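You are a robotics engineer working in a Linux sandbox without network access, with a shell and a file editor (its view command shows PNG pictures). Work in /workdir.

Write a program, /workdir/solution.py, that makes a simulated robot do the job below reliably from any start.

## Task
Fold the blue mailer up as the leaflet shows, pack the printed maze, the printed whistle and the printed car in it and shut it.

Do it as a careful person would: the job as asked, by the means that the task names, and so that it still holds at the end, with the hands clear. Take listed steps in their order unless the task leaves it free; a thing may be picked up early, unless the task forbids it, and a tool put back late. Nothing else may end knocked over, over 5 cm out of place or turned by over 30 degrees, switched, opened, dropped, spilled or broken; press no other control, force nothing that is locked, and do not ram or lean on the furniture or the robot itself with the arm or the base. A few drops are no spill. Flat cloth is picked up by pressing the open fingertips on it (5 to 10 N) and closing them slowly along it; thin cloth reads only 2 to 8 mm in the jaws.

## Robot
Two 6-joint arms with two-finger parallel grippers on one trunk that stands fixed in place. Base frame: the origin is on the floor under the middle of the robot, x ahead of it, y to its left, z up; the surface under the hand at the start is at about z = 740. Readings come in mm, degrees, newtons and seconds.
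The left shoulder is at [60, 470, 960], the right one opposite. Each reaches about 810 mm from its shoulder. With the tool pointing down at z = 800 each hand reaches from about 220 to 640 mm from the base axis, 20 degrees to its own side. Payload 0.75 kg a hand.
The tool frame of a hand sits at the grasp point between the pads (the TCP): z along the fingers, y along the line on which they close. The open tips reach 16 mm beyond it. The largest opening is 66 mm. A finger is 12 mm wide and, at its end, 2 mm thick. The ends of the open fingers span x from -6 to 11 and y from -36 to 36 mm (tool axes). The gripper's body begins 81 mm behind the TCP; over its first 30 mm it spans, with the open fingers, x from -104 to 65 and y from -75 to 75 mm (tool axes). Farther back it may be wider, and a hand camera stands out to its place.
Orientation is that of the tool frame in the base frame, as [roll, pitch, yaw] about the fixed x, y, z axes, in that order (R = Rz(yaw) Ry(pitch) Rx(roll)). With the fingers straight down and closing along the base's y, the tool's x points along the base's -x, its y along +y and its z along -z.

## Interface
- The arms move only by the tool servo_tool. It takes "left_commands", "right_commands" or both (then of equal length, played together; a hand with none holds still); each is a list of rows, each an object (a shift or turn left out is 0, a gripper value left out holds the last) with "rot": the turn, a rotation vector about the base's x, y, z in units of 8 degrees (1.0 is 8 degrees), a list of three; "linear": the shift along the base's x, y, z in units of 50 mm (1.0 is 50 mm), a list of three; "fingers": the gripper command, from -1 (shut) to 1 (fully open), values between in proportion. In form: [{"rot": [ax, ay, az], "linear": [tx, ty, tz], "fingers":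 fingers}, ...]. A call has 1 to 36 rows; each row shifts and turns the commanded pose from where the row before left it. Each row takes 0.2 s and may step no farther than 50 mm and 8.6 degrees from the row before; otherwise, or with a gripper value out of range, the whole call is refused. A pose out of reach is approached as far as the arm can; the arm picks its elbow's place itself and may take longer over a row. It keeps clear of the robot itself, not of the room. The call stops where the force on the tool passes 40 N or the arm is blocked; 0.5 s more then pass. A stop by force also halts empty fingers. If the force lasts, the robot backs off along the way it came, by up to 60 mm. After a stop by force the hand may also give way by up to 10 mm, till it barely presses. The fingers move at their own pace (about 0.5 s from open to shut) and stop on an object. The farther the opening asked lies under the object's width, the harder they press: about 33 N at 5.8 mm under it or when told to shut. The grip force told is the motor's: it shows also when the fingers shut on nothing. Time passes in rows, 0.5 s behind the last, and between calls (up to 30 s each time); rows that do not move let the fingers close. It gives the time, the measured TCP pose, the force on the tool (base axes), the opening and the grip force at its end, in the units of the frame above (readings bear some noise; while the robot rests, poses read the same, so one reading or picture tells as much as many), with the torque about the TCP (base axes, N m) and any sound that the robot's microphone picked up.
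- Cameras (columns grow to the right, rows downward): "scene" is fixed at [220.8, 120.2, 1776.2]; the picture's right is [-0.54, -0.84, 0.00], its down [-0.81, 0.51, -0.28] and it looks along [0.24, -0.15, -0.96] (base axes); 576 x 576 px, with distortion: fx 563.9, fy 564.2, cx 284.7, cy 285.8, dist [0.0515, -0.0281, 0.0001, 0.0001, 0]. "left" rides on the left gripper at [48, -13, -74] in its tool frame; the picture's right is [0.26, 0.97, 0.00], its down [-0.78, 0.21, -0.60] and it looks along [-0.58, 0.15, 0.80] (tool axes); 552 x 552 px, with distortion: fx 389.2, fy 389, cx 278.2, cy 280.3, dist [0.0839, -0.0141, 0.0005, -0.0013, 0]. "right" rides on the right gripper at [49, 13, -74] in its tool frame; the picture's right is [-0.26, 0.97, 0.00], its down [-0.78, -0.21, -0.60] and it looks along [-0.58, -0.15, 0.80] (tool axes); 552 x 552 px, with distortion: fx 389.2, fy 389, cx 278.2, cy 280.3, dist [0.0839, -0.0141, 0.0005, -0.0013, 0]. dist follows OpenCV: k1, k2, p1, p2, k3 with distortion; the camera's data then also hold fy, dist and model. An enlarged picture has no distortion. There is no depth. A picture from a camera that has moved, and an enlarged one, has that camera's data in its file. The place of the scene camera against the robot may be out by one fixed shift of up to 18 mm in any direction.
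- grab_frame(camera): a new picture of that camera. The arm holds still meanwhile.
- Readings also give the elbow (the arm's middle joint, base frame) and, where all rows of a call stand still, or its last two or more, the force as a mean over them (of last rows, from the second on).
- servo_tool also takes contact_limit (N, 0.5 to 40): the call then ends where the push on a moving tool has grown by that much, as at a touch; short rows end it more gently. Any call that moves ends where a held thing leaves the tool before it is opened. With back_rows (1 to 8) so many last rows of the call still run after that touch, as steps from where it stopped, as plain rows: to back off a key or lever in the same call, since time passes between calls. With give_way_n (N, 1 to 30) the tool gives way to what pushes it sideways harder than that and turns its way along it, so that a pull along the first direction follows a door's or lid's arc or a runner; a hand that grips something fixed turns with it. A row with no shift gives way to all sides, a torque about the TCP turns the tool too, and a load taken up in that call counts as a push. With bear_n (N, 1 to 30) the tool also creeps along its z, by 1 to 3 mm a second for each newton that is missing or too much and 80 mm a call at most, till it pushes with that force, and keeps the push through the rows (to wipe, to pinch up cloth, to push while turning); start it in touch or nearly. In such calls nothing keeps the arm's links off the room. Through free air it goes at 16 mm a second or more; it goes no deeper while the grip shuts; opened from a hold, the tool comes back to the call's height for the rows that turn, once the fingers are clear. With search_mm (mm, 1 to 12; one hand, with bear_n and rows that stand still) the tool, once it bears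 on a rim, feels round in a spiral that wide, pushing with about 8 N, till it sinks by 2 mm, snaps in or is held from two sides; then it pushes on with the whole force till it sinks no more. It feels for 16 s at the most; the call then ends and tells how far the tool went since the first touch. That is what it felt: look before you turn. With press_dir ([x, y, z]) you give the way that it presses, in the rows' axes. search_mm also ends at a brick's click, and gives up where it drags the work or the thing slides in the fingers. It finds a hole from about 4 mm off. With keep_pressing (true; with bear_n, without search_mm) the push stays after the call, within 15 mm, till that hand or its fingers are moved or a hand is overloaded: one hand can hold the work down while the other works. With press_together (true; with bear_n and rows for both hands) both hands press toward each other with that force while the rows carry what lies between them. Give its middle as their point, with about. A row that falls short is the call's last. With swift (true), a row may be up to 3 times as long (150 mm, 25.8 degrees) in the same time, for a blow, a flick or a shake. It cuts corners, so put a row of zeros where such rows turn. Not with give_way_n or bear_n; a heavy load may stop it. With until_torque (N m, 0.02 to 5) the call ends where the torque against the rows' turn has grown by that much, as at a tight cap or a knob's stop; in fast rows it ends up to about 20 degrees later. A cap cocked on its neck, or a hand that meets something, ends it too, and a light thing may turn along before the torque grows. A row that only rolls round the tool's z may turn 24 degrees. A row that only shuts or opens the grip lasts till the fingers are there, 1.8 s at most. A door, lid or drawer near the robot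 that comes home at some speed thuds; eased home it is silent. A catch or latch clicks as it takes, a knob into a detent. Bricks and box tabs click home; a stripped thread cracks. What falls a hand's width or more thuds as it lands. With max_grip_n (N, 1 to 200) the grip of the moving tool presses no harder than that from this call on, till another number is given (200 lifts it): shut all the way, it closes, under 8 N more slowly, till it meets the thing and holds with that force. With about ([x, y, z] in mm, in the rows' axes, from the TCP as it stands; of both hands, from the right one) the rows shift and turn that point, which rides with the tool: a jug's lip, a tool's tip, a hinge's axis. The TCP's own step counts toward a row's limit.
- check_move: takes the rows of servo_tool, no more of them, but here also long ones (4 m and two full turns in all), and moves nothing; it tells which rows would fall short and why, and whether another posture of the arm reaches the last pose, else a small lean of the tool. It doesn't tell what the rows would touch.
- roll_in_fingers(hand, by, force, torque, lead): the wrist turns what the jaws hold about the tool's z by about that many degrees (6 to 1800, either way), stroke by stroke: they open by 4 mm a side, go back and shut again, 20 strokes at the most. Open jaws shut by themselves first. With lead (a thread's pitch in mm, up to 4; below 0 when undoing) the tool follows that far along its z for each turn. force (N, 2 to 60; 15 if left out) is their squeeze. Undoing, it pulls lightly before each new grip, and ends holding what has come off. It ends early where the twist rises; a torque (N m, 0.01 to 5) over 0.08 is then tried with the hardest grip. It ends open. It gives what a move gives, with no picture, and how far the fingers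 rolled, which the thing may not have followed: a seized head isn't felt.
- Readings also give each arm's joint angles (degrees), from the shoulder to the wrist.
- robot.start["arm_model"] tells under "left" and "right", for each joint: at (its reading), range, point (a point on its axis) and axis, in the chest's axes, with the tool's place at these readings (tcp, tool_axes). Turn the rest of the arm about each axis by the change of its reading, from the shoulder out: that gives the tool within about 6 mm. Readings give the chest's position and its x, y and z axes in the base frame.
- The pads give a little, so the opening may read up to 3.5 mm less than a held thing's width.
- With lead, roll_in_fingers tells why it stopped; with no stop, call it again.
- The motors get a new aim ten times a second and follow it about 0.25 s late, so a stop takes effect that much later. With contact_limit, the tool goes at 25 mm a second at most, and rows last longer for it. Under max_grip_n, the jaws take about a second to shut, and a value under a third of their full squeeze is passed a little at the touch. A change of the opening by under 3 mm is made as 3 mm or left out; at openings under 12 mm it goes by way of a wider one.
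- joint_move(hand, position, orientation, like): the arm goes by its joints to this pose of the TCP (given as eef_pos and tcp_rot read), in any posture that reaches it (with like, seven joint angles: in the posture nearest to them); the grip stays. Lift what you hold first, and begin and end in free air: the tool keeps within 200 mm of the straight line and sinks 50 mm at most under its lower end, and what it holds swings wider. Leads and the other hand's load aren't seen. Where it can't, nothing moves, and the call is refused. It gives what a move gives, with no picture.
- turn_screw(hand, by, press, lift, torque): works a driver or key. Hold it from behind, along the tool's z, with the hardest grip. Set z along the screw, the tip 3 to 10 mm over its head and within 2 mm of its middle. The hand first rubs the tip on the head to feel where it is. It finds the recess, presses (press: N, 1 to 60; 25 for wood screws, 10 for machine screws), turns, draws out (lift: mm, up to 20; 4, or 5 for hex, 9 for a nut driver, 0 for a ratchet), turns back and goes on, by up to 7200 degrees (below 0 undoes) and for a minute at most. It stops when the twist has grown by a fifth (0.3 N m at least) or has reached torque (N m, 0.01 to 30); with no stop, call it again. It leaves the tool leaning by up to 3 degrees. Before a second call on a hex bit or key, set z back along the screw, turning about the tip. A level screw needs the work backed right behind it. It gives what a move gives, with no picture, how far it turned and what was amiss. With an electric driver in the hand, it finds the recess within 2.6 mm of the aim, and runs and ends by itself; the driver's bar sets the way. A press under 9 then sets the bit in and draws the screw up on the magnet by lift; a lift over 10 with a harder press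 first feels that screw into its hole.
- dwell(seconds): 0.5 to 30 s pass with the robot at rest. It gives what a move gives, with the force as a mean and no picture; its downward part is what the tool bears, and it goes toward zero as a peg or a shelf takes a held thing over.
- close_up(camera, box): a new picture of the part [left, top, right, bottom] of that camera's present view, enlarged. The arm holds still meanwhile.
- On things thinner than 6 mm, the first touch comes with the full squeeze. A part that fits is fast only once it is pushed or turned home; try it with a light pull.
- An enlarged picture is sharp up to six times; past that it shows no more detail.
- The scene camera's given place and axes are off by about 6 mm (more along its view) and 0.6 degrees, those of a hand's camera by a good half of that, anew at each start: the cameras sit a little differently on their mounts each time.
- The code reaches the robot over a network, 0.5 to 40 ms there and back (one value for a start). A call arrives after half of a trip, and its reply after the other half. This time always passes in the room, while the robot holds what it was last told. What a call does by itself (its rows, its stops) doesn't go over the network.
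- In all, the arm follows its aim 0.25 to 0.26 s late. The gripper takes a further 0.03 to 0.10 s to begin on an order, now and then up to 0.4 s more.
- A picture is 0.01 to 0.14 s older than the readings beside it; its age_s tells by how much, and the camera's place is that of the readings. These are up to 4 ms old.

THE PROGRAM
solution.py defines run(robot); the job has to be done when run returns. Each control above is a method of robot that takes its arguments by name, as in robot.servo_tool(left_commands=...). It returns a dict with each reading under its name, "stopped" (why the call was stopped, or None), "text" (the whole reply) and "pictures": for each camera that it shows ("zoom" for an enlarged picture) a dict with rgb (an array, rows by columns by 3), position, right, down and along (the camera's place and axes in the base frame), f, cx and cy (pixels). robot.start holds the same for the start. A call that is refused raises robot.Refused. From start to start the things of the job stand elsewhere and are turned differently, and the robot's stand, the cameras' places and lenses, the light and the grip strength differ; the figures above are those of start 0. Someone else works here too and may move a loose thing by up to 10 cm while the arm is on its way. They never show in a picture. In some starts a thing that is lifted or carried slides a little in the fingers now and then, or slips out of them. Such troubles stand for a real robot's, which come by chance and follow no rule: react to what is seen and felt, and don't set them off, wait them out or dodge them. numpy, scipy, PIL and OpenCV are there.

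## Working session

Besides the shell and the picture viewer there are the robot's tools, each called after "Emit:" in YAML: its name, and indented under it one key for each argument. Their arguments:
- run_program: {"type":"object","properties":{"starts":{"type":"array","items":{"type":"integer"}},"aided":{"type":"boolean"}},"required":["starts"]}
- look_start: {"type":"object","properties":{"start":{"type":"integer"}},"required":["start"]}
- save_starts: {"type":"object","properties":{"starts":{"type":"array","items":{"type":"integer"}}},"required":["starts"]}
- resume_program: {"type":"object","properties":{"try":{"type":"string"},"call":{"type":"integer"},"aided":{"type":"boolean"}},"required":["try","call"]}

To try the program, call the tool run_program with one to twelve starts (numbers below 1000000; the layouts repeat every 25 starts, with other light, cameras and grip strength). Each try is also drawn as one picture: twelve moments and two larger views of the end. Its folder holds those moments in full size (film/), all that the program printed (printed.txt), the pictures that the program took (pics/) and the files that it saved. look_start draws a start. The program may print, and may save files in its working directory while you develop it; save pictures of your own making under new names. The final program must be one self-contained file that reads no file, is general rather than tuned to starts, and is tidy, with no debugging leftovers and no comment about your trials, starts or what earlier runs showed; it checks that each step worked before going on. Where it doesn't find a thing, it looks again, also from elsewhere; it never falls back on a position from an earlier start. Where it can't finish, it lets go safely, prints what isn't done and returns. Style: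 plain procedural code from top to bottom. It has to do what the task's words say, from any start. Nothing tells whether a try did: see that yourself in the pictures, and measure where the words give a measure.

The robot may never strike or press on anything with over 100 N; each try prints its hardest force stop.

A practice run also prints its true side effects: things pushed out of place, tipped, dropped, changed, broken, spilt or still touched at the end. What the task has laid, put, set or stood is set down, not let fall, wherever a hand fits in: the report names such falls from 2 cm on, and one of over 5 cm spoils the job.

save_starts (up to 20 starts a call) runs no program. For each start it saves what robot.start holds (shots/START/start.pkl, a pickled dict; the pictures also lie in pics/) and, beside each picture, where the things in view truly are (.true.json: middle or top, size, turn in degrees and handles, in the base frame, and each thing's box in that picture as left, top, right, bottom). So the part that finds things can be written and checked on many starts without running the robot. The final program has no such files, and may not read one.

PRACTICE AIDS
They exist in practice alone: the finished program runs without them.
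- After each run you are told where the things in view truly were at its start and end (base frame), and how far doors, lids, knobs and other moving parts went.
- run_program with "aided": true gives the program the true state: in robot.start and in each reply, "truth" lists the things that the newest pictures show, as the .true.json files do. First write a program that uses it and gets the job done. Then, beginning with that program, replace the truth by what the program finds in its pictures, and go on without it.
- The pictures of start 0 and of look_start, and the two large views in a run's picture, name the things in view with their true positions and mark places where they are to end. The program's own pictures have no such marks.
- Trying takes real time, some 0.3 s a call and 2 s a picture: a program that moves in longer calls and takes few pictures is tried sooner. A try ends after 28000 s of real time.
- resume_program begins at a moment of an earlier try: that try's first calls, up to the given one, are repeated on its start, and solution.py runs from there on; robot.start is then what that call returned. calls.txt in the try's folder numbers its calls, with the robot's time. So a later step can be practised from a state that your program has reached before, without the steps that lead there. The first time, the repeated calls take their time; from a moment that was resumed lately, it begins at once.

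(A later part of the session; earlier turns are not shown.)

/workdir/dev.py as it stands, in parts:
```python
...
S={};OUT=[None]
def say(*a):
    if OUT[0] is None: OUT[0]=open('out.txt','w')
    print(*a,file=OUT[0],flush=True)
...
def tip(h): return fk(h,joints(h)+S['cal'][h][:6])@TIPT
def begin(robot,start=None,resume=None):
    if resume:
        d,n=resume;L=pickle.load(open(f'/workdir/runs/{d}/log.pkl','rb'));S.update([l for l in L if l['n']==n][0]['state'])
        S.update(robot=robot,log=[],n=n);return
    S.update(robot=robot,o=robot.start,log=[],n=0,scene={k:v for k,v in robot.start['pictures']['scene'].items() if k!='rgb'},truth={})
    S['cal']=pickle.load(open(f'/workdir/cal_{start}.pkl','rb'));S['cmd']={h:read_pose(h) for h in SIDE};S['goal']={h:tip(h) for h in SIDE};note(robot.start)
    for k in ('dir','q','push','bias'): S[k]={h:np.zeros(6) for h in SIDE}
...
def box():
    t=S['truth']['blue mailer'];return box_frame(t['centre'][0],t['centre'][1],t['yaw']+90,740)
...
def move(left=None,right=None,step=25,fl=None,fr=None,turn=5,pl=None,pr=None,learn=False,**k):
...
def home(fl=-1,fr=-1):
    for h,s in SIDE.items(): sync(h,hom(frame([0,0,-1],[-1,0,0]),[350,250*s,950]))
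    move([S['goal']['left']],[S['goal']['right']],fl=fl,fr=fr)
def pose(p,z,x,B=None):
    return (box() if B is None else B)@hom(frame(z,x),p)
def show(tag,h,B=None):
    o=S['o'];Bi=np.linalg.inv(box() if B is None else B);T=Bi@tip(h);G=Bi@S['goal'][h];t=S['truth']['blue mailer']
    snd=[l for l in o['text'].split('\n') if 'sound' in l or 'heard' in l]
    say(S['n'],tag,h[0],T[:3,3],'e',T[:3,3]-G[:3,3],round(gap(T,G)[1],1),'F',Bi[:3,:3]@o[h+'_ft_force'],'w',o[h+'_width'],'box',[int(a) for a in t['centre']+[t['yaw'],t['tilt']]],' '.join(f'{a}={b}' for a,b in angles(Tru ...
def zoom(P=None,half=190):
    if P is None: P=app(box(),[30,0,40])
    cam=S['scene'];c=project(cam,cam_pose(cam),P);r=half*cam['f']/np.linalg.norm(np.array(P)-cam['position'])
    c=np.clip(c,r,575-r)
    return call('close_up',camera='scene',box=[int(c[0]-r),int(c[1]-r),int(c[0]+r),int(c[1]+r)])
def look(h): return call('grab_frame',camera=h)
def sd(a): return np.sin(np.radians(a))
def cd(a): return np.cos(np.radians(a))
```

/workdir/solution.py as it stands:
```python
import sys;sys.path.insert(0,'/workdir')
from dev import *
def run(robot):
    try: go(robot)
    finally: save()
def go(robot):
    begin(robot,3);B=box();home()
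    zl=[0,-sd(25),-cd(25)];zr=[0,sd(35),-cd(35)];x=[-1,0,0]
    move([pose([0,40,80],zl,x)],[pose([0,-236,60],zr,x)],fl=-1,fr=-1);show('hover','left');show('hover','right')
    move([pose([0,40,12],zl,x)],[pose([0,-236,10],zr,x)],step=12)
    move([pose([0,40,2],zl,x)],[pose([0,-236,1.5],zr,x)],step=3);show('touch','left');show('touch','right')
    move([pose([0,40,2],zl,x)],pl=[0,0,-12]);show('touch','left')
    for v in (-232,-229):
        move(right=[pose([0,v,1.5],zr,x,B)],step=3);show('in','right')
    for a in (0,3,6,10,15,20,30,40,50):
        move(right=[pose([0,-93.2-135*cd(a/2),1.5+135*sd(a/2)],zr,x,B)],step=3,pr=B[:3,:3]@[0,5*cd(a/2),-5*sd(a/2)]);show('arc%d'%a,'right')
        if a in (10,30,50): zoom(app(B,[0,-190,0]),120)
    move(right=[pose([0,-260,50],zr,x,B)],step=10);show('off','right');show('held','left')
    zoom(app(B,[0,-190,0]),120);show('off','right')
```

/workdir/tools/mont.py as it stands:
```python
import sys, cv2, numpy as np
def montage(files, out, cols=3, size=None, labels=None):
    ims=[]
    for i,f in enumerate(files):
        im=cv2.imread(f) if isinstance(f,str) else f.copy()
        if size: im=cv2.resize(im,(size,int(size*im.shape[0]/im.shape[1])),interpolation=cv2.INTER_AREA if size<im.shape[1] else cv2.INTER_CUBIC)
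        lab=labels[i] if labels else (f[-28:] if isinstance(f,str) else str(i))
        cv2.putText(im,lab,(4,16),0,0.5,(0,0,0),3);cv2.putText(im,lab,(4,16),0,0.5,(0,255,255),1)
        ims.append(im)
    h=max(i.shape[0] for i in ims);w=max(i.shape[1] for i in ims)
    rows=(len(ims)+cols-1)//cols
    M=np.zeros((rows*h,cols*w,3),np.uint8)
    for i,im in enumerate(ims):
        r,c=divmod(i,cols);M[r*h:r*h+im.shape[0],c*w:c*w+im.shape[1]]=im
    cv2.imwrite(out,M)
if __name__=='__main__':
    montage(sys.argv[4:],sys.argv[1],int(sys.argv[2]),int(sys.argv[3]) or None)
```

```bash
cd /workdir && ls && ls exp tools runs && cat model.py arm.py
```

```text
__pycache__
arm.py
cal_3.pkl
cal_6.pkl
dev.py
exp
head.py
kin.py
lib0.py
mk.sh
model.py
pics
res.sh
runs
shots
solution.py
start0
tools
view
exp:
e1.py
e2.py
e3.py
e4.py
e5.py
e6.py

runs:
003_start0
004_start0
005_start0
006_start3
006_start6
007_start3
008_start3
009_start3
010_start3
011_start3

tools:
cal.py
cal2.py
cal3.py
geo.py
mont.py
rd.py
rect.py
toolview.py
trk.py
trk2.py
trk3.py
trk4.py
trk5.py
import numpy as np, cv2
from scipy.spatial.transform import Rotation as Rot
from scipy.optimize import least_squares
from scipy.ndimage import map_coordinates
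def mirror(poly,su,sv):
    p=np.array(poly,float)*[su,sv];return p if su*sv>0 else p[::-1]
def sym(half):
    return np.array(list(half)+[(u,-v) for u,v in half[::-1]],float)
def ccw(p):
    p=np.array(p,float);q=np.roll(p,-1,0)
    return p if (p[:,0]*q[:,1]-p[:,1]*q[:,0]).sum()>0 else p[::-1]
EAR=[(62.2,89.8),(62.2,141.5),(66,145.5),(106.5,145.5),(120.5,120.5),(122.8,89.8)]
WING=[(126.7,82.2),(128.5,90),(139,109),(149,120),(166,132),(176,138.7),(213.5,138.7),(233,82.2)]
PANELS={'floor':(None,(0,0),(1,0),ccw(sym([(-59,93.2),(59,93.2)]))),
 'front':('floor',(-59,0),(0,1),ccw(sym([(-59,89.8),(-124,89.8),(-124,11),(-116.2,7.8),(-113,1)]))),
 'back':('floor',(59,0),(0,-1),ccw(sym([(59,89.8),(124,89.8)]))),
 'lid':('back',(124,0),(0,-1),ccw(sym([(124,82.2),(238.6,82.2)]))),
 'tuck':('lid',(238.6,0),(0,-1),ccw(sym([(238.6,78),(277,78),(288,75),(296,67),(299,56)])))}
for n,s in (('L',1),('R',-1)):
    PANELS['outer'+n]=('floor',(0,93.2*s),(s,0),ccw(mirror([(-60.6,93.2),(60.6,93.2),(60.6,158.4),(-60.6,158.4)],1,s)))
    PANELS['top'+n]=('outer'+n,(0,158.4*s),(s,0),ccw(mirror([(-56.6,158.4),(56.6,158.4),(56.6,164.9),(-56.6,164.9)],1,s)))
    PANELS['inner'+n]=('top'+n,(0,164.9*s),(s,0),ccw(mirror([(-56.5,164.9),(56.5,164.9),(53.5,229.3),(-53.5,229.3)],1,s)))
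    PANELS['earF'+n]=('front',(0,89.8*s),(s,0),ccw(mirror(EAR,-1,s)))
    PANELS['earB'+n]=('back',(0,89.8*s),(s,0),ccw(mirror(EAR,1,s)))
    PANELS['wing'+n]=('lid',(0,82.2*s),(s,0),ccw(mirror(WING,1,s)))
def rotv(v): return Rot.from_rotvec(v).as_matrix()
def hom(R,p):
    T=np.eye(4);T[:3,:3]=R;T[:3,3]=p;return T
def app(T,P): return np.asarray(P,float)@T[:3,:3].T+T[:3,3]
def box_frame(x,y,a,z=741.5): return hom(rotv([0,0,np.radians(a)]),[x,y,z])
def panel_frames(B,ang):
    T={}
    for n,(par,p,ax,poly) in PANELS.items():
        if par is None: T[n]=B;continue
        R=rotv(np.array([ax[0],ax[1],0.])*np.radians(ang.get(n,0)));p=np.array([p[0],p[1],0.])
        T[n]=T[par]@hom(R,p-R@p)
    return T
def inside(poly,P):
    a=poly[None];b=np.roll(poly,-1,0)[None];x=P[:,None,0];y=P[:,None,1]
    c=(a[...,1]>y)!=(b[...,1]>y)
    xi=a[...,0]+(y-a[...,1])*(b[...,0]-a[...,0])/(b[...,1]-a[...,1]+1e-12)
    return (c&(x<xi)).sum(1)%2==1
def flat_outline(step=4):
    P=[];N=[]
    for n,(_,_,_,poly) in PANELS.items():
        for a,b in zip(poly,np.roll(poly,-1,0)):
            L=np.linalg.norm(b-a);t=(b-a)/L;k=int(L/step)
            for s in (np.arange(k)+.5)/max(k,1):
                P.append(a+s*(b-a));N.append([t[1],-t[0]])
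    P=np.array(P);N=np.array(N);ok=np.ones(len(P),bool)
    for n,(_,_,_,poly) in PANELS.items():
        for d in (1,4,8): ok&=~inside(poly,P+d*N)
    ok&=~((abs(P[:,1])>228)&(abs(abs(P[:,0])-32)<14))
    return np.c_[P[ok],np.full(ok.sum(),1.5)],np.c_[N[ok],np.zeros(ok.sum())]
def cam_pose(cam): return hom(np.stack([cam['right'],cam['down'],cam['along']],1),cam['position'])
def project(cam,T,P):
    d=(np.asarray(P,float)-T[:3,3])@T[:3,:3];z=np.maximum(d[...,2],1);x=d[...,0]/z;y=d[...,1]/z
    if 'dist' in cam:
        k1,k2,p1,p2,k3=cam['dist'];r=np.minimum(x*x+y*y,2);g=1+k1*r+k2*r*r+k3*r**3
        x,y=x*g+2*p1*x*y+p2*(r+2*x*x),y*g+p1*(r+2*y*y)+2*p2*x*y
    return np.stack([cam['f']*x+cam['cx'],cam.get('fy',cam['f'])*y+cam['cy']],-1)
def blueness(rgb):
    im=cv2.GaussianBlur(rgb.astype(np.float32),(0,0),0.8);return (im[...,2]-im[...,0])/(im[...,2]+im[...,0]+20)
def sample(m,q): return map_coordinates(m,[q[...,1],q[...,0]],order=1,cval=0)
def find_edges(bl,q,n,reach):
    s=np.arange(-reach-8,reach+8.01,0.5);v=sample(bl,q[:,None]+s[None,:,None]*n[:,None])
    thr=0.08
    cross=(v[:,:-1]>thr)&(v[:,1:]<=thr)
    ins=np.roll(v,6,1)[:,:-1]>0.13
    out=np.min([np.roll(v,-k,1)[:,:-1] for k in (6,10,14)],0)<-0.14
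    good=cross&ins&out&(abs(s[:-1])<=reach)
    i=np.argmin(np.where(good,abs(s[:-1]),1e9),1);r=np.arange(len(q))
    off=s[i]+0.5*(v[r,i]-thr)/(v[r,i]-v[r,i+1]+1e-9)
    return good[r,i],off
def nudge(T,x): return T@hom(rotv(np.radians(x[3:6])),x[:3])
def fit_camera(cam,T,B,reaches=(45,30,15,8,4,3)):
    P,N=flat_outline();P=app(B,P);N=N@B[:3,:3].T;bl=blueness(cam['rgb']);x=np.zeros(6)
    for reach in reaches:
        C=nudge(T,x);q=project(cam,C,P);t=project(cam,C,P+np.cross(N,[0,0,1]))-q;n=np.c_[t[:,1],-t[:,0]];n/=np.linalg.norm(n,axis=1)[:,None]+1e-9
        n*=np.sign(((project(cam,C,P+N)-q)*n).sum(1))[:,None]
        ok,off=find_edges(bl,q,n,reach);ok&=((P-C[:3,3])@C[:3,2]>30)
        m=q[ok]+off[ok,None]*n[ok]
        f=lambda x:np.r_[((project(cam,nudge(T,x),P[ok])-m)*n[ok]).sum(1),x[:3]/20,x[3:]/6]
        r=least_squares(f,x,loss='cauchy',f_scale=max(reach/5,0.7));x=r.x
    return nudge(T,x),dict(P=P[ok],m=m,n=n[ok],res=r.fun[:-6],cov=np.linalg.inv(r.jac.T@r.jac))
def draw(cam,C,B,ang={},col=(0,255,255),im=None,z=1.5):
    if im is None: im=cam['rgb'][...,::-1].copy()
    for n,T in panel_frames(B,ang).items():
        poly=PANELS[n][3];d=np.concatenate([np.linspace(a,b,8) for a,b in zip(poly,np.roll(poly,-1,0))])
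        W=app(T,np.c_[d,np.full(len(d),z)]);ok=(W-C[:3,3])@C[:3,2]>20;q=np.clip(project(cam,C,W),-3000,3000)
        for i in range(len(q)-1):
            if ok[i] and ok[i+1]: cv2.line(im,tuple((q[i]*8).astype(int)),tuple((q[i+1]*8).astype(int)),col,1,cv2.LINE_AA,3)
    return im
import numpy as np
from model import *
SIDE={'left':1,'right':-1}
UPPER,BEND,FORE,HAND,TIP=305.94,11.31,300.0,200.0,16.0
LIMITS=np.array([[-175,175],[-104,70],[2,178],[-175,175],[-105,126],[-175,175]],float)
def ry(a):
    c,s=np.cos(np.radians(a)),np.sin(np.radians(a));return np.array([[c,0,s],[0,1,0],[-s,0,c]])
def rz(a):
    c,s=np.cos(np.radians(a)),np.sin(np.radians(a));return np.array([[c,-s,0],[s,c,0],[0,0,1]])
def unit(v):
    v=np.array(v,float);return v/np.linalg.norm(v)
def frame(z,x):
    z=unit(z);x=np.array(x,float);x=unit(x-z*(x@z));return np.stack([x,np.cross(z,x),z],1)
def fk(h,q,links=False):
    s=SIDE[h];A=rz(-s*q[0]);sh=np.array([60,470.*s,960])
    el=sh+(A@ry(q[1]+BEND))[:,2]*UPPER;F=A@ry(q[1]+q[2]);wr=el+F[:,2]*FORE
    R=F@rz(-s*q[3])@ry(q[4])@rz(-s*q[5]);T=hom(R,wr+R[:,2]*HAND)
    return (T,el,wr) if links else T
def ik(h,T,near):
    s=SIDE[h];w=T[:3,3]-T[:3,2]*HAND-[60,470.*s,960];r=np.hypot(w[0],w[1]);d=np.hypot(r,w[2])
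    az=np.degrees(np.arctan2(w[1],w[0]));d=min(d,UPPER+FORE-0.5)
    a=np.degrees(np.arccos((UPPER**2+d*d-FORE**2)/(2*UPPER*d)));b=np.degrees(np.arccos((FORE**2+d*d-UPPER**2)/(2*FORE*d)))
    e=np.degrees(np.arctan2(r,w[2]));q2=e-a-BEND;q3=e+b-q2
    M=(rz(az)@ry(q2+q3)).T@T[:3,:3];out=[]
    for k in (1,-1):
        q5=k*np.degrees(np.arccos(np.clip(M[2,2],-1,1)));q4=np.degrees(np.arctan2(k*M[1,2],k*M[0,2]));q6=np.degrees(np.arctan2(k*M[2,1],-k*M[2,0]))
        out.append(np.array([-s*az,q2,q3,-s*q4,q5,-s*q6]))
    return min(out,key=lambda q:abs(q-near).sum())
def jacobian(h,q,along=TIP):
    s=SIDE[h];T,el,wr=fk(h,q,True);A=rz(-s*q[0]);F=A@ry(q[1]+q[2]);sh=np.array([60,470.*s,960])
    axes=np.array([[0,0,-s],A[:,1],A[:,1],-s*F[:,2],(F@rz(-s*q[3]))[:,1],-s*T[:3,2]])
    return np.cross(axes,T[:3,3]+along*T[:3,2]-np.array([sh,sh,el,wr,wr,wr]))/1000,axes
def gravity(h,q):
    T,el,wr=fk(h,q,True);J,axes=jacobian(h,q,-90);sh=np.array([60,470.*SIDE[h],960])
    g=J[:,2].copy();g[1]+=np.cross(axes[1],el+wr/2+sh/2-2*sh)[2]/1000;g[2]+=np.cross(axes[2],(wr-el)/2)[2]/1000
    return 8.83*g
PLAY=np.array([.17,1.13,.55,.2,.3,.2]);SAG=np.array([0,.18,.08,.55,0,0]);KP=np.array([1.9,4.2,4.0,.6,1.3,.3])
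```

```bash
cd /workdir && cat dev.py head.py mk.sh res.sh exp/e4.py
```

```text
import sys,pickle,json,os
import numpy as np
from arm import *
np.set_printoptions(precision=1,suppress=True,linewidth=220)
S={};OUT=[None]
def say(*a):
    if OUT[0] is None: OUT[0]=open('out.txt','w')
    print(*a,file=OUT[0],flush=True)
def read_pose(h):
    o=S['o'];return hom(Rot.from_euler('xyz',o[h+'_tcp_rot'],degrees=True).as_matrix(),o[h+'_eef_pos'])
def joints(h): return ik(h,read_pose(h),np.array(S['o'][h+'_joint angles'])[[0,1,3,4,5,6]])
TIPT=hom(np.eye(3),[0,0,TIP])
def tip(h): return fk(h,joints(h)+S['cal'][h][:6])@TIPT
def begin(robot,start=None,resume=None):
    if resume:
        d,n=resume;L=pickle.load(open(f'/workdir/runs/{d}/log.pkl','rb'));S.update([l for l in L if l['n']==n][0]['state'])
        S.update(robot=robot,log=[],n=n);return
    S.update(robot=robot,o=robot.start,log=[],n=0,scene={k:v for k,v in robot.start['pictures']['scene'].items() if k!='rgb'},truth={})
    S['cal']=pickle.load(open(f'/workdir/cal_{start}.pkl','rb'));S['cmd']={h:read_pose(h) for h in SIDE};S['goal']={h:tip(h) for h in SIDE};note(robot.start)
    for k in ('dir','q','push','bias'): S[k]={h:np.zeros(6) for h in SIDE}
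def note(o):
    for t in o.get('truth',[]): S['truth'][t['name']]=dict(t,n=S['n'])
def snap():
    import copy
    return copy.deepcopy({k:({a:b for a,b in v.items() if a not in('pictures','truth')} if k=='o' else v) for k,v in S.items() if k not in('robot','log')})
def call(name,after=None,**k):
    o=getattr(S['robot'],name)(**k);S['n']+=1;note(o)
    if 'left_eef_pos' in o: S['o']=o
    if after: after(o)
    S['log'].append(dict(n=S['n'],name=name,k=k,read={a:b for a,b in S['o'].items() if a not in('pictures','truth')},state=snap()))
    return o
def save(): pickle.dump(S['log'],open('log.pkl','wb'))
def box():
    t=S['truth']['blue mailer'];return box_frame(t['centre'][0],t['centre'][1],t['yaw']+90,740)
SHORT={'front wall':'front','back wall':'back','lid':'lid','tuck flap':'tuck'}
for n,s in (('left','L'),('right','R')):
    for a,b in (('outer wall','outer'),('wall top','top'),('inner wall','inner'),('front ear','earF'),('back ear','earB'),('lid wing','wing')): SHORT[n+' '+a]=b+s
def angles(fresh=False): return {b:int(S['truth']['blue mailer '+a]['now']) for a,b in SHORT.items() if 'blue mailer '+a in S['truth'] and (not fresh or S['truth']['blue mailer '+a]['n']==S['n'])}
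def blend(A,B,t): return hom(rotv(Rot.from_matrix(B[:3,:3]@A[:3,:3].T).as_rotvec()*t)@A[:3,:3],A[:3,3]+t*(B[:3,3]-A[:3,3]))
def gap(A,B): return np.linalg.norm(A[:3,3]-B[:3,3]),np.degrees(Rot.from_matrix(B[:3,:3]@A[:3,:3].T).magnitude())
def dense(A,way,step,turn=6):
    out=[]
    for B in way:
        d,a=gap(A,B);n=max(1,int(np.ceil(max(d/step,a/turn)-1e-6)));out+=[blend(A,B,(i+1)/n) for i in range(n)];A=B
    return out
def sync(h,T):
    q=ik(h,T@np.linalg.inv(TIPT),joints(h))-S['cal'][h][:6];N=fk(h,q)
    def after(o):
        S['cmd'][h]=N;S['goal'][h]=tip(h);S['dir'][h]=np.zeros(6);S['q'][h]=joints(h)+S['cal'][h][:6];S['push'][h]=np.zeros(3)
    return call('joint_move',after,hand=h,position=N[:3,3].tolist(),orientation=Rot.from_matrix(N[:3,:3]).as_euler('xyz',degrees=True).tolist(),like=np.insert(q,2,0).tolist())
def move(left=None,right=None,step=25,fl=None,fr=None,turn=5,pl=None,pr=None,learn=False,**k):
    W={h:dense(S['goal'][h],w,step,turn) for h,w in (('left',left),('right',right)) if w is not None};F={'left':fl,'right':fr};PU={'left':pl,'right':pr}
    n=max(len(w) for w in W.values())
    for h in W: W[h]+=[W[h][-1]]*(n-len(W[h]))
    for i in range(0,n,36):
        R={};C={}
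        for h in W:
            q0=S['q'][h];c=S['cmd'][h];R[h+'_commands']=[];d=S['dir'][h].copy()
            for m,T in enumerate(W[h][i:i+36]):
                q=ik(h,T@np.linalg.inv(TIPT),q0)
                if gap(fk(h,q)@TIPT,T)[0]>1 or (q<LIMITS[:,0]).any() or (q>LIMITS[:,1]).any(): say('UNREACHABLE',h,T[:3,3],q)
                d=np.clip(d+(q-q0)/0.08,-1,1);q0=q
                f=np.zeros(3) if PU[h] is None else np.array(PU[h](T) if callable(PU[h]) else PU[h],float)
                N=fk(h,q-S['cal'][h][:6]+PLAY*d+SAG*gravity(h,q)+S['bias'][h]+jacobian(h,q)[0]@f/KP)
                dd,aa=gap(c,N)
                if dd>49 or aa>8.4: N=blend(c,N,min(49/(dd+1e-9),8.4/(aa+1e-9)))
                r=dict(linear=((N[:3,3]-c[:3,3])/50).tolist(),rot=(np.degrees(Rot.from_matrix(N[:3,:3]@c[:3,:3].T).as_rotvec())/8).tolist())
                if F[h] is not None: r['fingers']=F[h]
                R[h+'_commands'].append(r);c=N
            C[h]=(c,T,d,q0,f)
        def after(o):
            for h in W:
                S['cmd'][h],S['goal'][h],S['dir'][h],S['q'][h],S['push'][h]=C[h]
                if o['stopped']: S['cmd'][h],S['goal'][h],S['q'][h]=read_pose(h),tip(h),joints(h)+S['cal'][h][:6]
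                elif learn: S['bias'][h]=S['bias'][h]+0.7*(S['q'][h]-joints(h)-S['cal'][h][:6])
        o=call('servo_tool',after,**R,**k)
        if o['stopped']: say('STOP',o['stopped']);break
    return o
def home(fl=-1,fr=-1):
    for h,s in SIDE.items(): sync(h,hom(frame([0,0,-1],[-1,0,0]),[350,250*s,950]))
    move([S['goal']['left']],[S['goal']['right']],fl=fl,fr=fr)
def pose(p,z,x,B=None):
    return (box() if B is None else B)@hom(frame(z,x),p)
def show(tag,h,B=None):
    o=S['o'];Bi=np.linalg.inv(box() if B is None else B);T=Bi@tip(h);G=Bi@S['goal'][h];t=S['truth']['blue mailer']
    snd=[l for l in o['text'].split('\n') if 'sound' in l or 'heard' in l]
    say(S['n'],tag,h[0],T[:3,3],'e',T[:3,3]-G[:3,3],round(gap(T,G)[1],1),'F',Bi[:3,:3]@o[h+'_ft_force'],'w',o[h+'_width'],'box',[int(a) for a in t['centre']+[t['yaw'],t['tilt']]],' '.join(f'{a}={b}' for a,b in angles(True).items() if b),*snd)
def zoom(P=None,half=190):
    if P is None: P=app(box(),[30,0,40])
    cam=S['scene'];c=project(cam,cam_pose(cam),P);r=half*cam['f']/np.linalg.norm(np.array(P)-cam['position'])
    c=np.clip(c,r,575-r)
    return call('close_up',camera='scene',box=[int(c[0]-r),int(c[1]-r),int(c[0]+r),int(c[1]+r)])
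def look(h): return call('grab_frame',camera=h)
def sd(a): return np.sin(np.radians(a))
def cd(a): return np.cos(np.radians(a))
import sys;sys.path.insert(0,'/workdir')
from dev import *
def run(robot):
    try: go(robot)
    finally: save()
#!/bin/bash
cat "$@" > /workdir/solution.py
#!/bin/bash
cd /workdir; d=$(ls -d runs/* | tail -1); echo $d; cat $d/out.txt | cut -c1-${W:-230} | tail -${N:-80}
f=$(ls $d/pics/*.png | grep -v '/000_' | tail -${P:-12}); [ -n "$f" ] && python3 tools/mont.py view/a.png ${C:-4} ${Z:-420} $f
def go(robot):
    begin(robot,3);B=box();home()
    zl=[0,-sd(25),-cd(25)];zr=[0,sd(35),-cd(35)];x=[-1,0,0]
    move([pose([0,40,80],zl,x)],[pose([0,-236,60],zr,x)],fl=-1,fr=-1);show('hover','left');show('hover','right')
    move([pose([0,40,12],zl,x)],[pose([0,-236,10],zr,x)],step=12)
    move([pose([0,40,2],zl,x)],[pose([0,-236,1.5],zr,x)],step=3);show('touch','left');show('touch','right')
    move([pose([0,40,2],zl,x)],pl=[0,0,-12]);show('touch','left')
    for v in (-232,-229):
        move(right=[pose([0,v,1.5],zr,x,B)],step=3);show('in','right')
    for a in (0,3,6,10,15,20,30,40,50):
        move(right=[pose([0,-93.2-135*cd(a/2),1.5+135*sd(a/2)],zr,x,B)],step=3,pr=B[:3,:3]@[0,5*cd(a/2),-5*sd(a/2)]);show('arc%d'%a,'right')
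        if a in (10,30,50): zoom(app(B,[0,-190,0]),120)
    move(right=[pose([0,-260,50],zr,x,B)],step=10);show('off','right');show('held','left')
    zoom(app(B,[0,-190,0]),120);show('off','right')
```

```bash
cd /workdir && cat exp/e5.py exp/e6.py; ls start0 start0/pics shots/3 shots/3/*; cat shots/3/pics/*scene*.true.json | head -c 6000
```

```text
def go(robot):
    begin(robot,3);B=box_frame(340,0,0,740);rng=np.random.default_rng(0)
    for i in range(14):
        T={}
        for h,s in SIDE.items():
            while 1:
                yaw=rng.uniform(-90,90);z=unit([rng.uniform(-.3,.6),-s*rng.uniform(-.2,.9),-1])
                P=pose([rng.uniform(-30,150),s*rng.uniform(130,260),rng.uniform(70,170)],z,[-cd(yaw),-sd(yaw),0],B)
                q=ik(h,P@np.linalg.inv(TIPT),joints(h))
                if 25<q[2]<135 and 25<q[4]<110 and abs(q[5])<160 and abs(q[3])<70: break
            T[h]=P
        move([T['left']],[T['right']],fl=-1,fr=-1)
        for k in range(8):
            d=[hom(np.eye(3),unit(rng.normal(size=3))*rng.choice([2,5,15,30])) for _ in range(2)]
            T={h:dd@T[h] for h,dd in zip(T,d)}
            move([T['left']],[T['right']],step=rng.choice([4,10,30]))
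            if k==7: move([T['left']]*3,[T['right']]*3)
def go(robot):
    begin(robot,3);home();I=hom(np.eye(3),[0,0,740]);h='right'
    for p,z in (([330,-340,0],[0,0,-1]),([330,-340,0],[0,.7,-1]),([480,-330,0],[.8,0,-1]),([480,-330,0],[-.4,.4,-1])):
        x=[-1,0,0];P=lambda a:pose(np.array(p)+[0,0,a],z,x,I)
        move(right=[P(60)]);move(right=[P(10)],step=10);show('hover',h,I)
        for a in (6,3,0,-2,-4,-6):
            move(right=[P(a)],step=3);show('down%d'%a,h,I)
        q=joints(h);c0=S['cmd'][h];qc=ik(h,c0,q)
        for j in range(5):
            for d in (.5,-.5,0):
                N=fk(h,qc+np.eye(6)[j]*d*(1 if j<3 else 2));c=S['cmd'][h]
                r=dict(linear=((N[:3,3]-c[:3,3])/50).tolist(),rot=(np.degrees(Rot.from_matrix(N[:3,:3]@c[:3,:3].T).as_rotvec())/8).tolist())
                S['cmd'][h]=N;o=call('servo_tool',right_commands=[r,{},{},{}])
                if o['stopped']: say('stop');return
        move(right=[P(60)],step=10)
shots/3/start.pkl

shots/3:
pics
start.pkl

shots/3/pics:
000_left.json
000_left.png
000_left.true.json
000_right.json
000_right.png
000_right.true.json
000_scene.json
000_scene.png
000_scene.true.json

start0:
pics

start0/pics:
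000_left.json
000_left.png
000_right.json
000_right.png
000_scene.json
000_scene.png
{"time_s": 0.0, "things": [{"name": "blue mailer", "centre": [325.0, -43.0, 741.0], "size": [186.0, 118.0, 3.0], "yaw": -85.0, "tilt": 0, "foot_top_z": [740.0, 743.0], "box": [256, 305, 366, 377]}, {"name": "printed maze", "centre": [397.0, 268.0, 748.0], "size": [44.0, 44.0, 17.0], "yaw": -177.0, "tilt": 0, "foot_top_z": [740.0, 757.0], "box": [126, 266, 157, 294]}, {"name": "blue mailer inside", "top": [329.0, -43.0, 743.0], "size": [142.0, 91.0], "yaw": -85.0}, {"name": "printed whistle", "centre": [603.0, 107.0, 748.0], "size": [51.0, 26.0, 17.0], "yaw": -79.0, "tilt": 0, "foot_top_z": [740.0, 757.0], "box": [234, 180, 261, 197]}, {"name": "printed car", "centre": [510.0, 215.0, 749.0], "size": [52.0, 28.0, 18.0], "yaw": -163.0, "tilt": 0, "foot_top_z": [740.0, 758.0], "box": [174, 214, 191, 241]}, {"name": "blue mailer back wall", "centre": [417.0, -36.0, 741.0], "moves": "turns", "axis": [0.08, -1.0, 0.0], "pivot": [384.0, -39.0, 741.0], "now": -0.0, "shut_open": [90.0, 0.0], "box": [260, 271, 364, 309]}, {"name": "blue mailer right outer wall", "centre": [336.0, -169.0, 741.0], "moves": "turns", "axis": [-1.0, -0.08, 0.0], "pivot": [333.0, -136.0, 741.0], "now": -0.0, "shut_open": [90.0, 0.0], "box": [365, 308, 406, 378]}, {"name": "blue mailer front wall", "centre": [234.0, -51.0, 741.0], "moves": "turns", "axis": [-0.08, 1.0, 0.0], "pivot": [266.0, -48.0, 741.0], "now": 0.0, "shut_open": [90.0, 0.0], "box": [255, 372, 365, 415]}, {"name": "blue mailer right back ear", "centre": [425.0, -152.0, 741.0], "handles": [[422.0, -173.0, 741.0]], "moves": "turns", "axis": [-1.0, -0.08, 0.0], "pivot": [425.0, -125.0, 741.0], "now": 0.0, "shut_open": [90.0, 0.0], "box": [363, 277, 395, 309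]}, {"name": "blue mailer left outer wall", "centre": [315.0, 82.0, 741.0], "moves": "turns", "axis": [1.0, 0.08, 0.0], "pivot": [318.0, 50.0, 741.0], "now": -0.0, "shut_open": [90.0, 0.0], "box": [217, 304, 260, 373]}, {"name": "blue mailer right wall top", "centre": [339.0, -205.0, 741.0], "moves": "turns", "axis": [-1.0, -0.08, 0.0], "pivot": [338.0, -201.0, 741.0], "now": 0.0, "shut_open": [90.0, 0.0], "box": [403, 313, 409, 376]}, {"name": "blue mailer left back ear", "centre": [406.0, 80.0, 741.0], "handles": [[400.0, 100.0, 741.0]], "moves": "turns", "axis": [1.0, 0.08, 0.0], "pivot": [410.0, 54.0, 741.0], "now": 0.0, "shut_open": [90.0, 0.0], "box": [230, 273, 263, 304]}, {"name": "blue mailer right front ear", "centre": [245.0, -167.0, 741.0], "handles": [[251.0, -187.0, 741.0]], "moves": "turns", "axis": [-1.0, -0.08, 0.0], "pivot": [241.0, -140.0, 741.0], "now": -0.0, "shut_open": [90.0, 0.0], "box": [364, 377, 398, 414]}, {"name": "blue mailer lid", "centre": [506.0, -29.0, 741.0], "moves": "turns", "axis": [0.08, -1.0, 0.0], "pivot": [449.0, -33.0, 741.0], "now": -0.0, "shut_open": [90.0, 0.0], "box": [267, 214, 358, 274]}, {"name": "blue mailer left front ear", "centre": [226.0, 65.0, 741.0], "handles": [[228.0, 86.0, 741.0]], "moves": "turns", "axis": [1.0, 0.08, 0.0], "pivot": [226.0, 39.0, 741.0], "now": -0.0, "shut_open": [90.0, 0.0], "box": [223, 373, 258, 409]}, {"name": "blue mailer right lid wing", "centre": [515.0, -134.0, 741.0], "handles": [[529.0, -157.0, 741.0]], "moves": "turns", "axis": [-1.0, -0.08, 0.0], "pivot": [511.0, -110.0, 741.0], "now": 0.0, "shut_open": [90.0, 0.0]}]}
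```

View /workdir/start0/pics/000_scene.png

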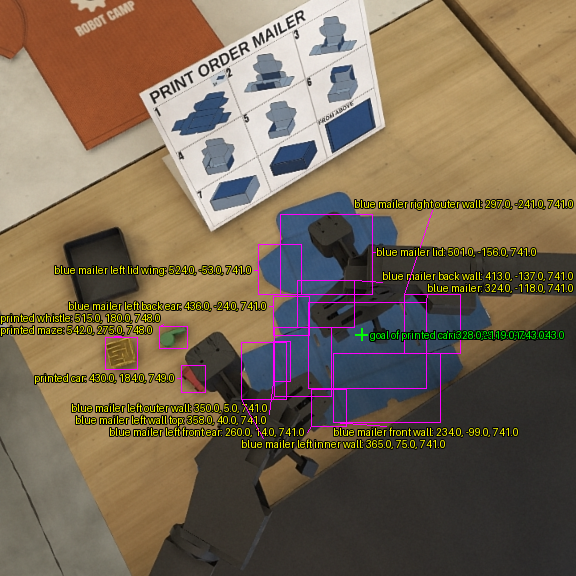

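```bash
cd /workdir && ls -t view | head -50; ls runs/003_start0 runs/003_start0/pics runs/004_start0/pics runs/005_start0/pics; nproc; free -g; python3 -c "import mujoco" 
```

```text
a.png
b.png
rect_raw.png
runs/003_start0:
calls.txt
film
film.png
pics
printed.txt
solution.py

runs/003_start0/pics:
000_left.json
000_left.png
000_right.json
000_right.png
000_scene.json
000_scene.png
002_scene.json
002_scene.png
003_zoom.json
003_zoom.png
004_zoom.json
004_zoom.png
005_zoom.json
005_zoom.png
006_zoom.json
006_zoom.png
007_zoom.json
007_zoom.png
008_zoom.json
008_zoom.png
009_zoom.json
009_zoom.png
010_zoom.json
010_zoom.png
011_zoom.json
011_zoom.png
012_zoom.json
012_zoom.png
013_zoom.json
013_zoom.png
014_zoom.json
014_zoom.png
015_zoom.json
015_zoom.png

runs/004_start0/pics:
000_left.json
000_left.png
000_right.json
000_right.png
000_scene.json
000_scene.png
034_zoom.json
034_zoom.png
035_zoom.json
035_zoom.png
036_right.json
036_right.png
039_zoom.json
039_zoom.png
040_right.json
040_right.png
042_zoom.json
042_zoom.png
043_zoom.json
043_zoom.png
044_right.json
044_right.png
046_zoom.json
046_zoom.png
047_right.json
047_right.png
050_zoom.json
050_zoom.png
051_zoom.json
051_zoom.png
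052_right.json
052_right.png
054_zoom.json
054_zoom.png
055_right.json
055_right.png
058_left.json
058_left.png

runs/005_start0/pics:
000_left.json
000_left.png
000_right.json
000_right.png
000_scene.json
000_scene.png
005_zoom.json
005_zoom.png
006_zoom.json
006_zoom.png
008_zoom.json
008_zoom.png
011_zoom.json
011_zoom.png
013_zoom.json
013_zoom.png
015_zoom.json
015_zoom.png
019_zoom.json
019_zoom.png
020_zoom.json
020_zoom.png
022_zoom.json
022_zoom.png
027_left.json
027_left.png
029_left.json
029_left.png
032_left.json
032_left.png
2
               total        used        free      shared  buff/cache   available
Mem:               3           0           3           0           0           3
Swap:              0           0           0
```

```bash
cd /workdir && python3 -c "import mujoco; print(mujoco.__version__)" 2>&1 | tail -1; python3 tools/mont.py view/a.png 4 420 runs/003_start0/pics/0{03,04,05,06,07,08,09,10,11,12,13,14}_zoom.png
```

```text
3.10.0
```

View /workdir/view/a.png

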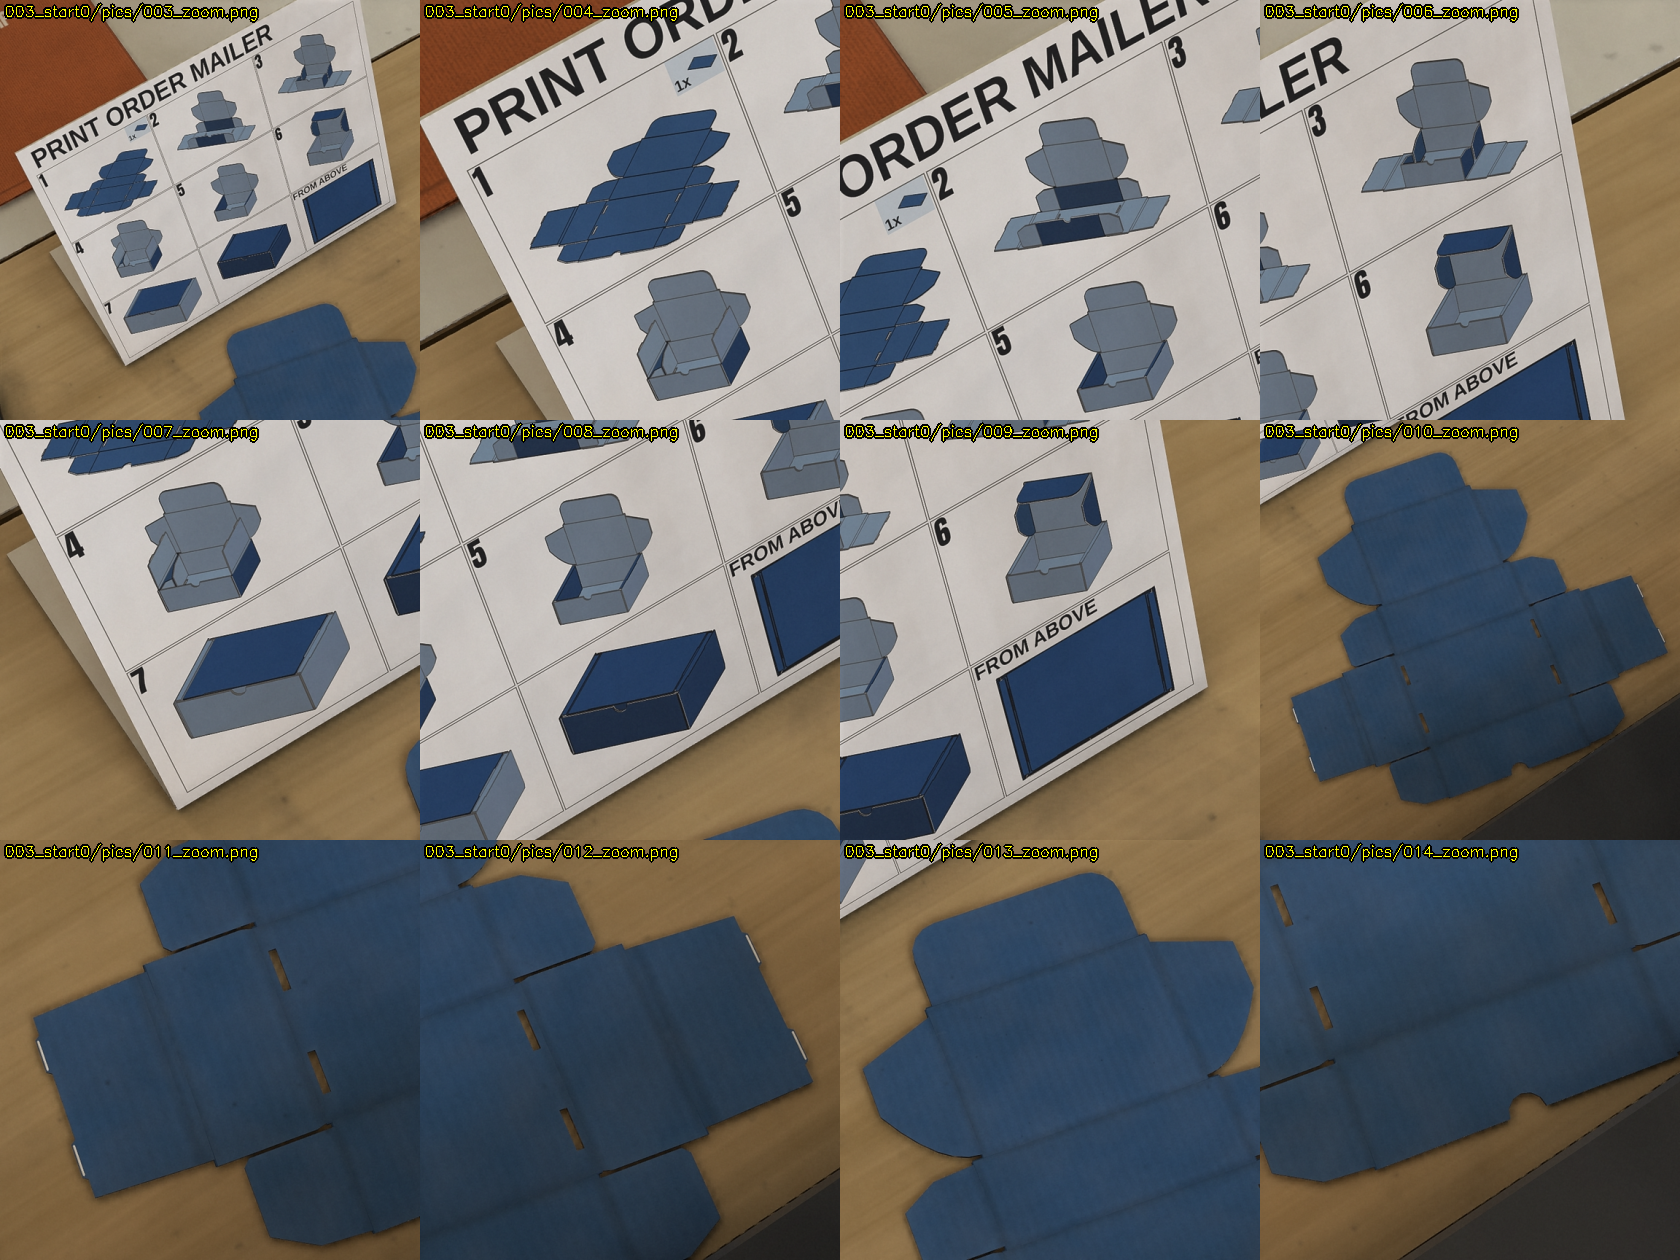

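```bash
cd /workdir && cat > exp/e7.py <<'EOF'
def go(robot):
    begin(robot,3);B=box();home();R=B[:3,:3]
    zl=[0,-sd(25),-cd(25)];x=[-1,0,0]
    move([pose([0,40,80],zl,x)],fl=-1)
    move([pose([0,40,12],zl,x)],step=12)
    move([pose([0,40,2],zl,x)],step=3)
    move([pose([0,40,2],zl,x)],pl=[0,0,-14]);show('touch','left')
    for tilt in (20,45,60):
        zr=[0,sd(tilt),-cd(tilt)]
        T=pose([0,0,0],zr,x,B);sg=-np.sign(T[2,1]);OFF=hom(np.eye(3),[0,-sg*33,0])
        P=lambda v,z:pose([0,v,z],zr,x,B)@OFF
        def rep(tag):
            o=S['o'];p=(np.linalg.inv(B)@tip('right')@np.linalg.inv(OFF))[:3,3]
            say(tilt,tag,p,'F',R.T@o['right_ft_force'],S['truth']['blue mailer']['centre'],{k:S['truth']['blue mailer right '+k]['now'] for k in('outer wall','wall top','inner wall') if 'blue mailer right '+k in S['truth']});return p
        move(right=[P(-236,60)],fr=1);move(right=[P(-236,8)],step=12)
        for z in (3,0,-2): move(right=[P(-236,z)],step=3);p=rep('down%d'%z)
        z0=p[2]
        for v in (-232,-229,-226,-223,-220):
            move(right=[P(v,z0)],step=2,pr=[0,0,-2]);rep('in%d'%v)
        for dz in (2,5,10,20,35):
            move(right=[P(-220+dz*dz/270,z0+dz)],step=3);rep('up%d'%dz)
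        zoom(app(B,[0,-190,0]),120);look('right')
        move(right=[P(-255,40)],step=10);rep('off')
EOF
./mk.sh head.py exp/e7.py
```

```text
(no output)
```

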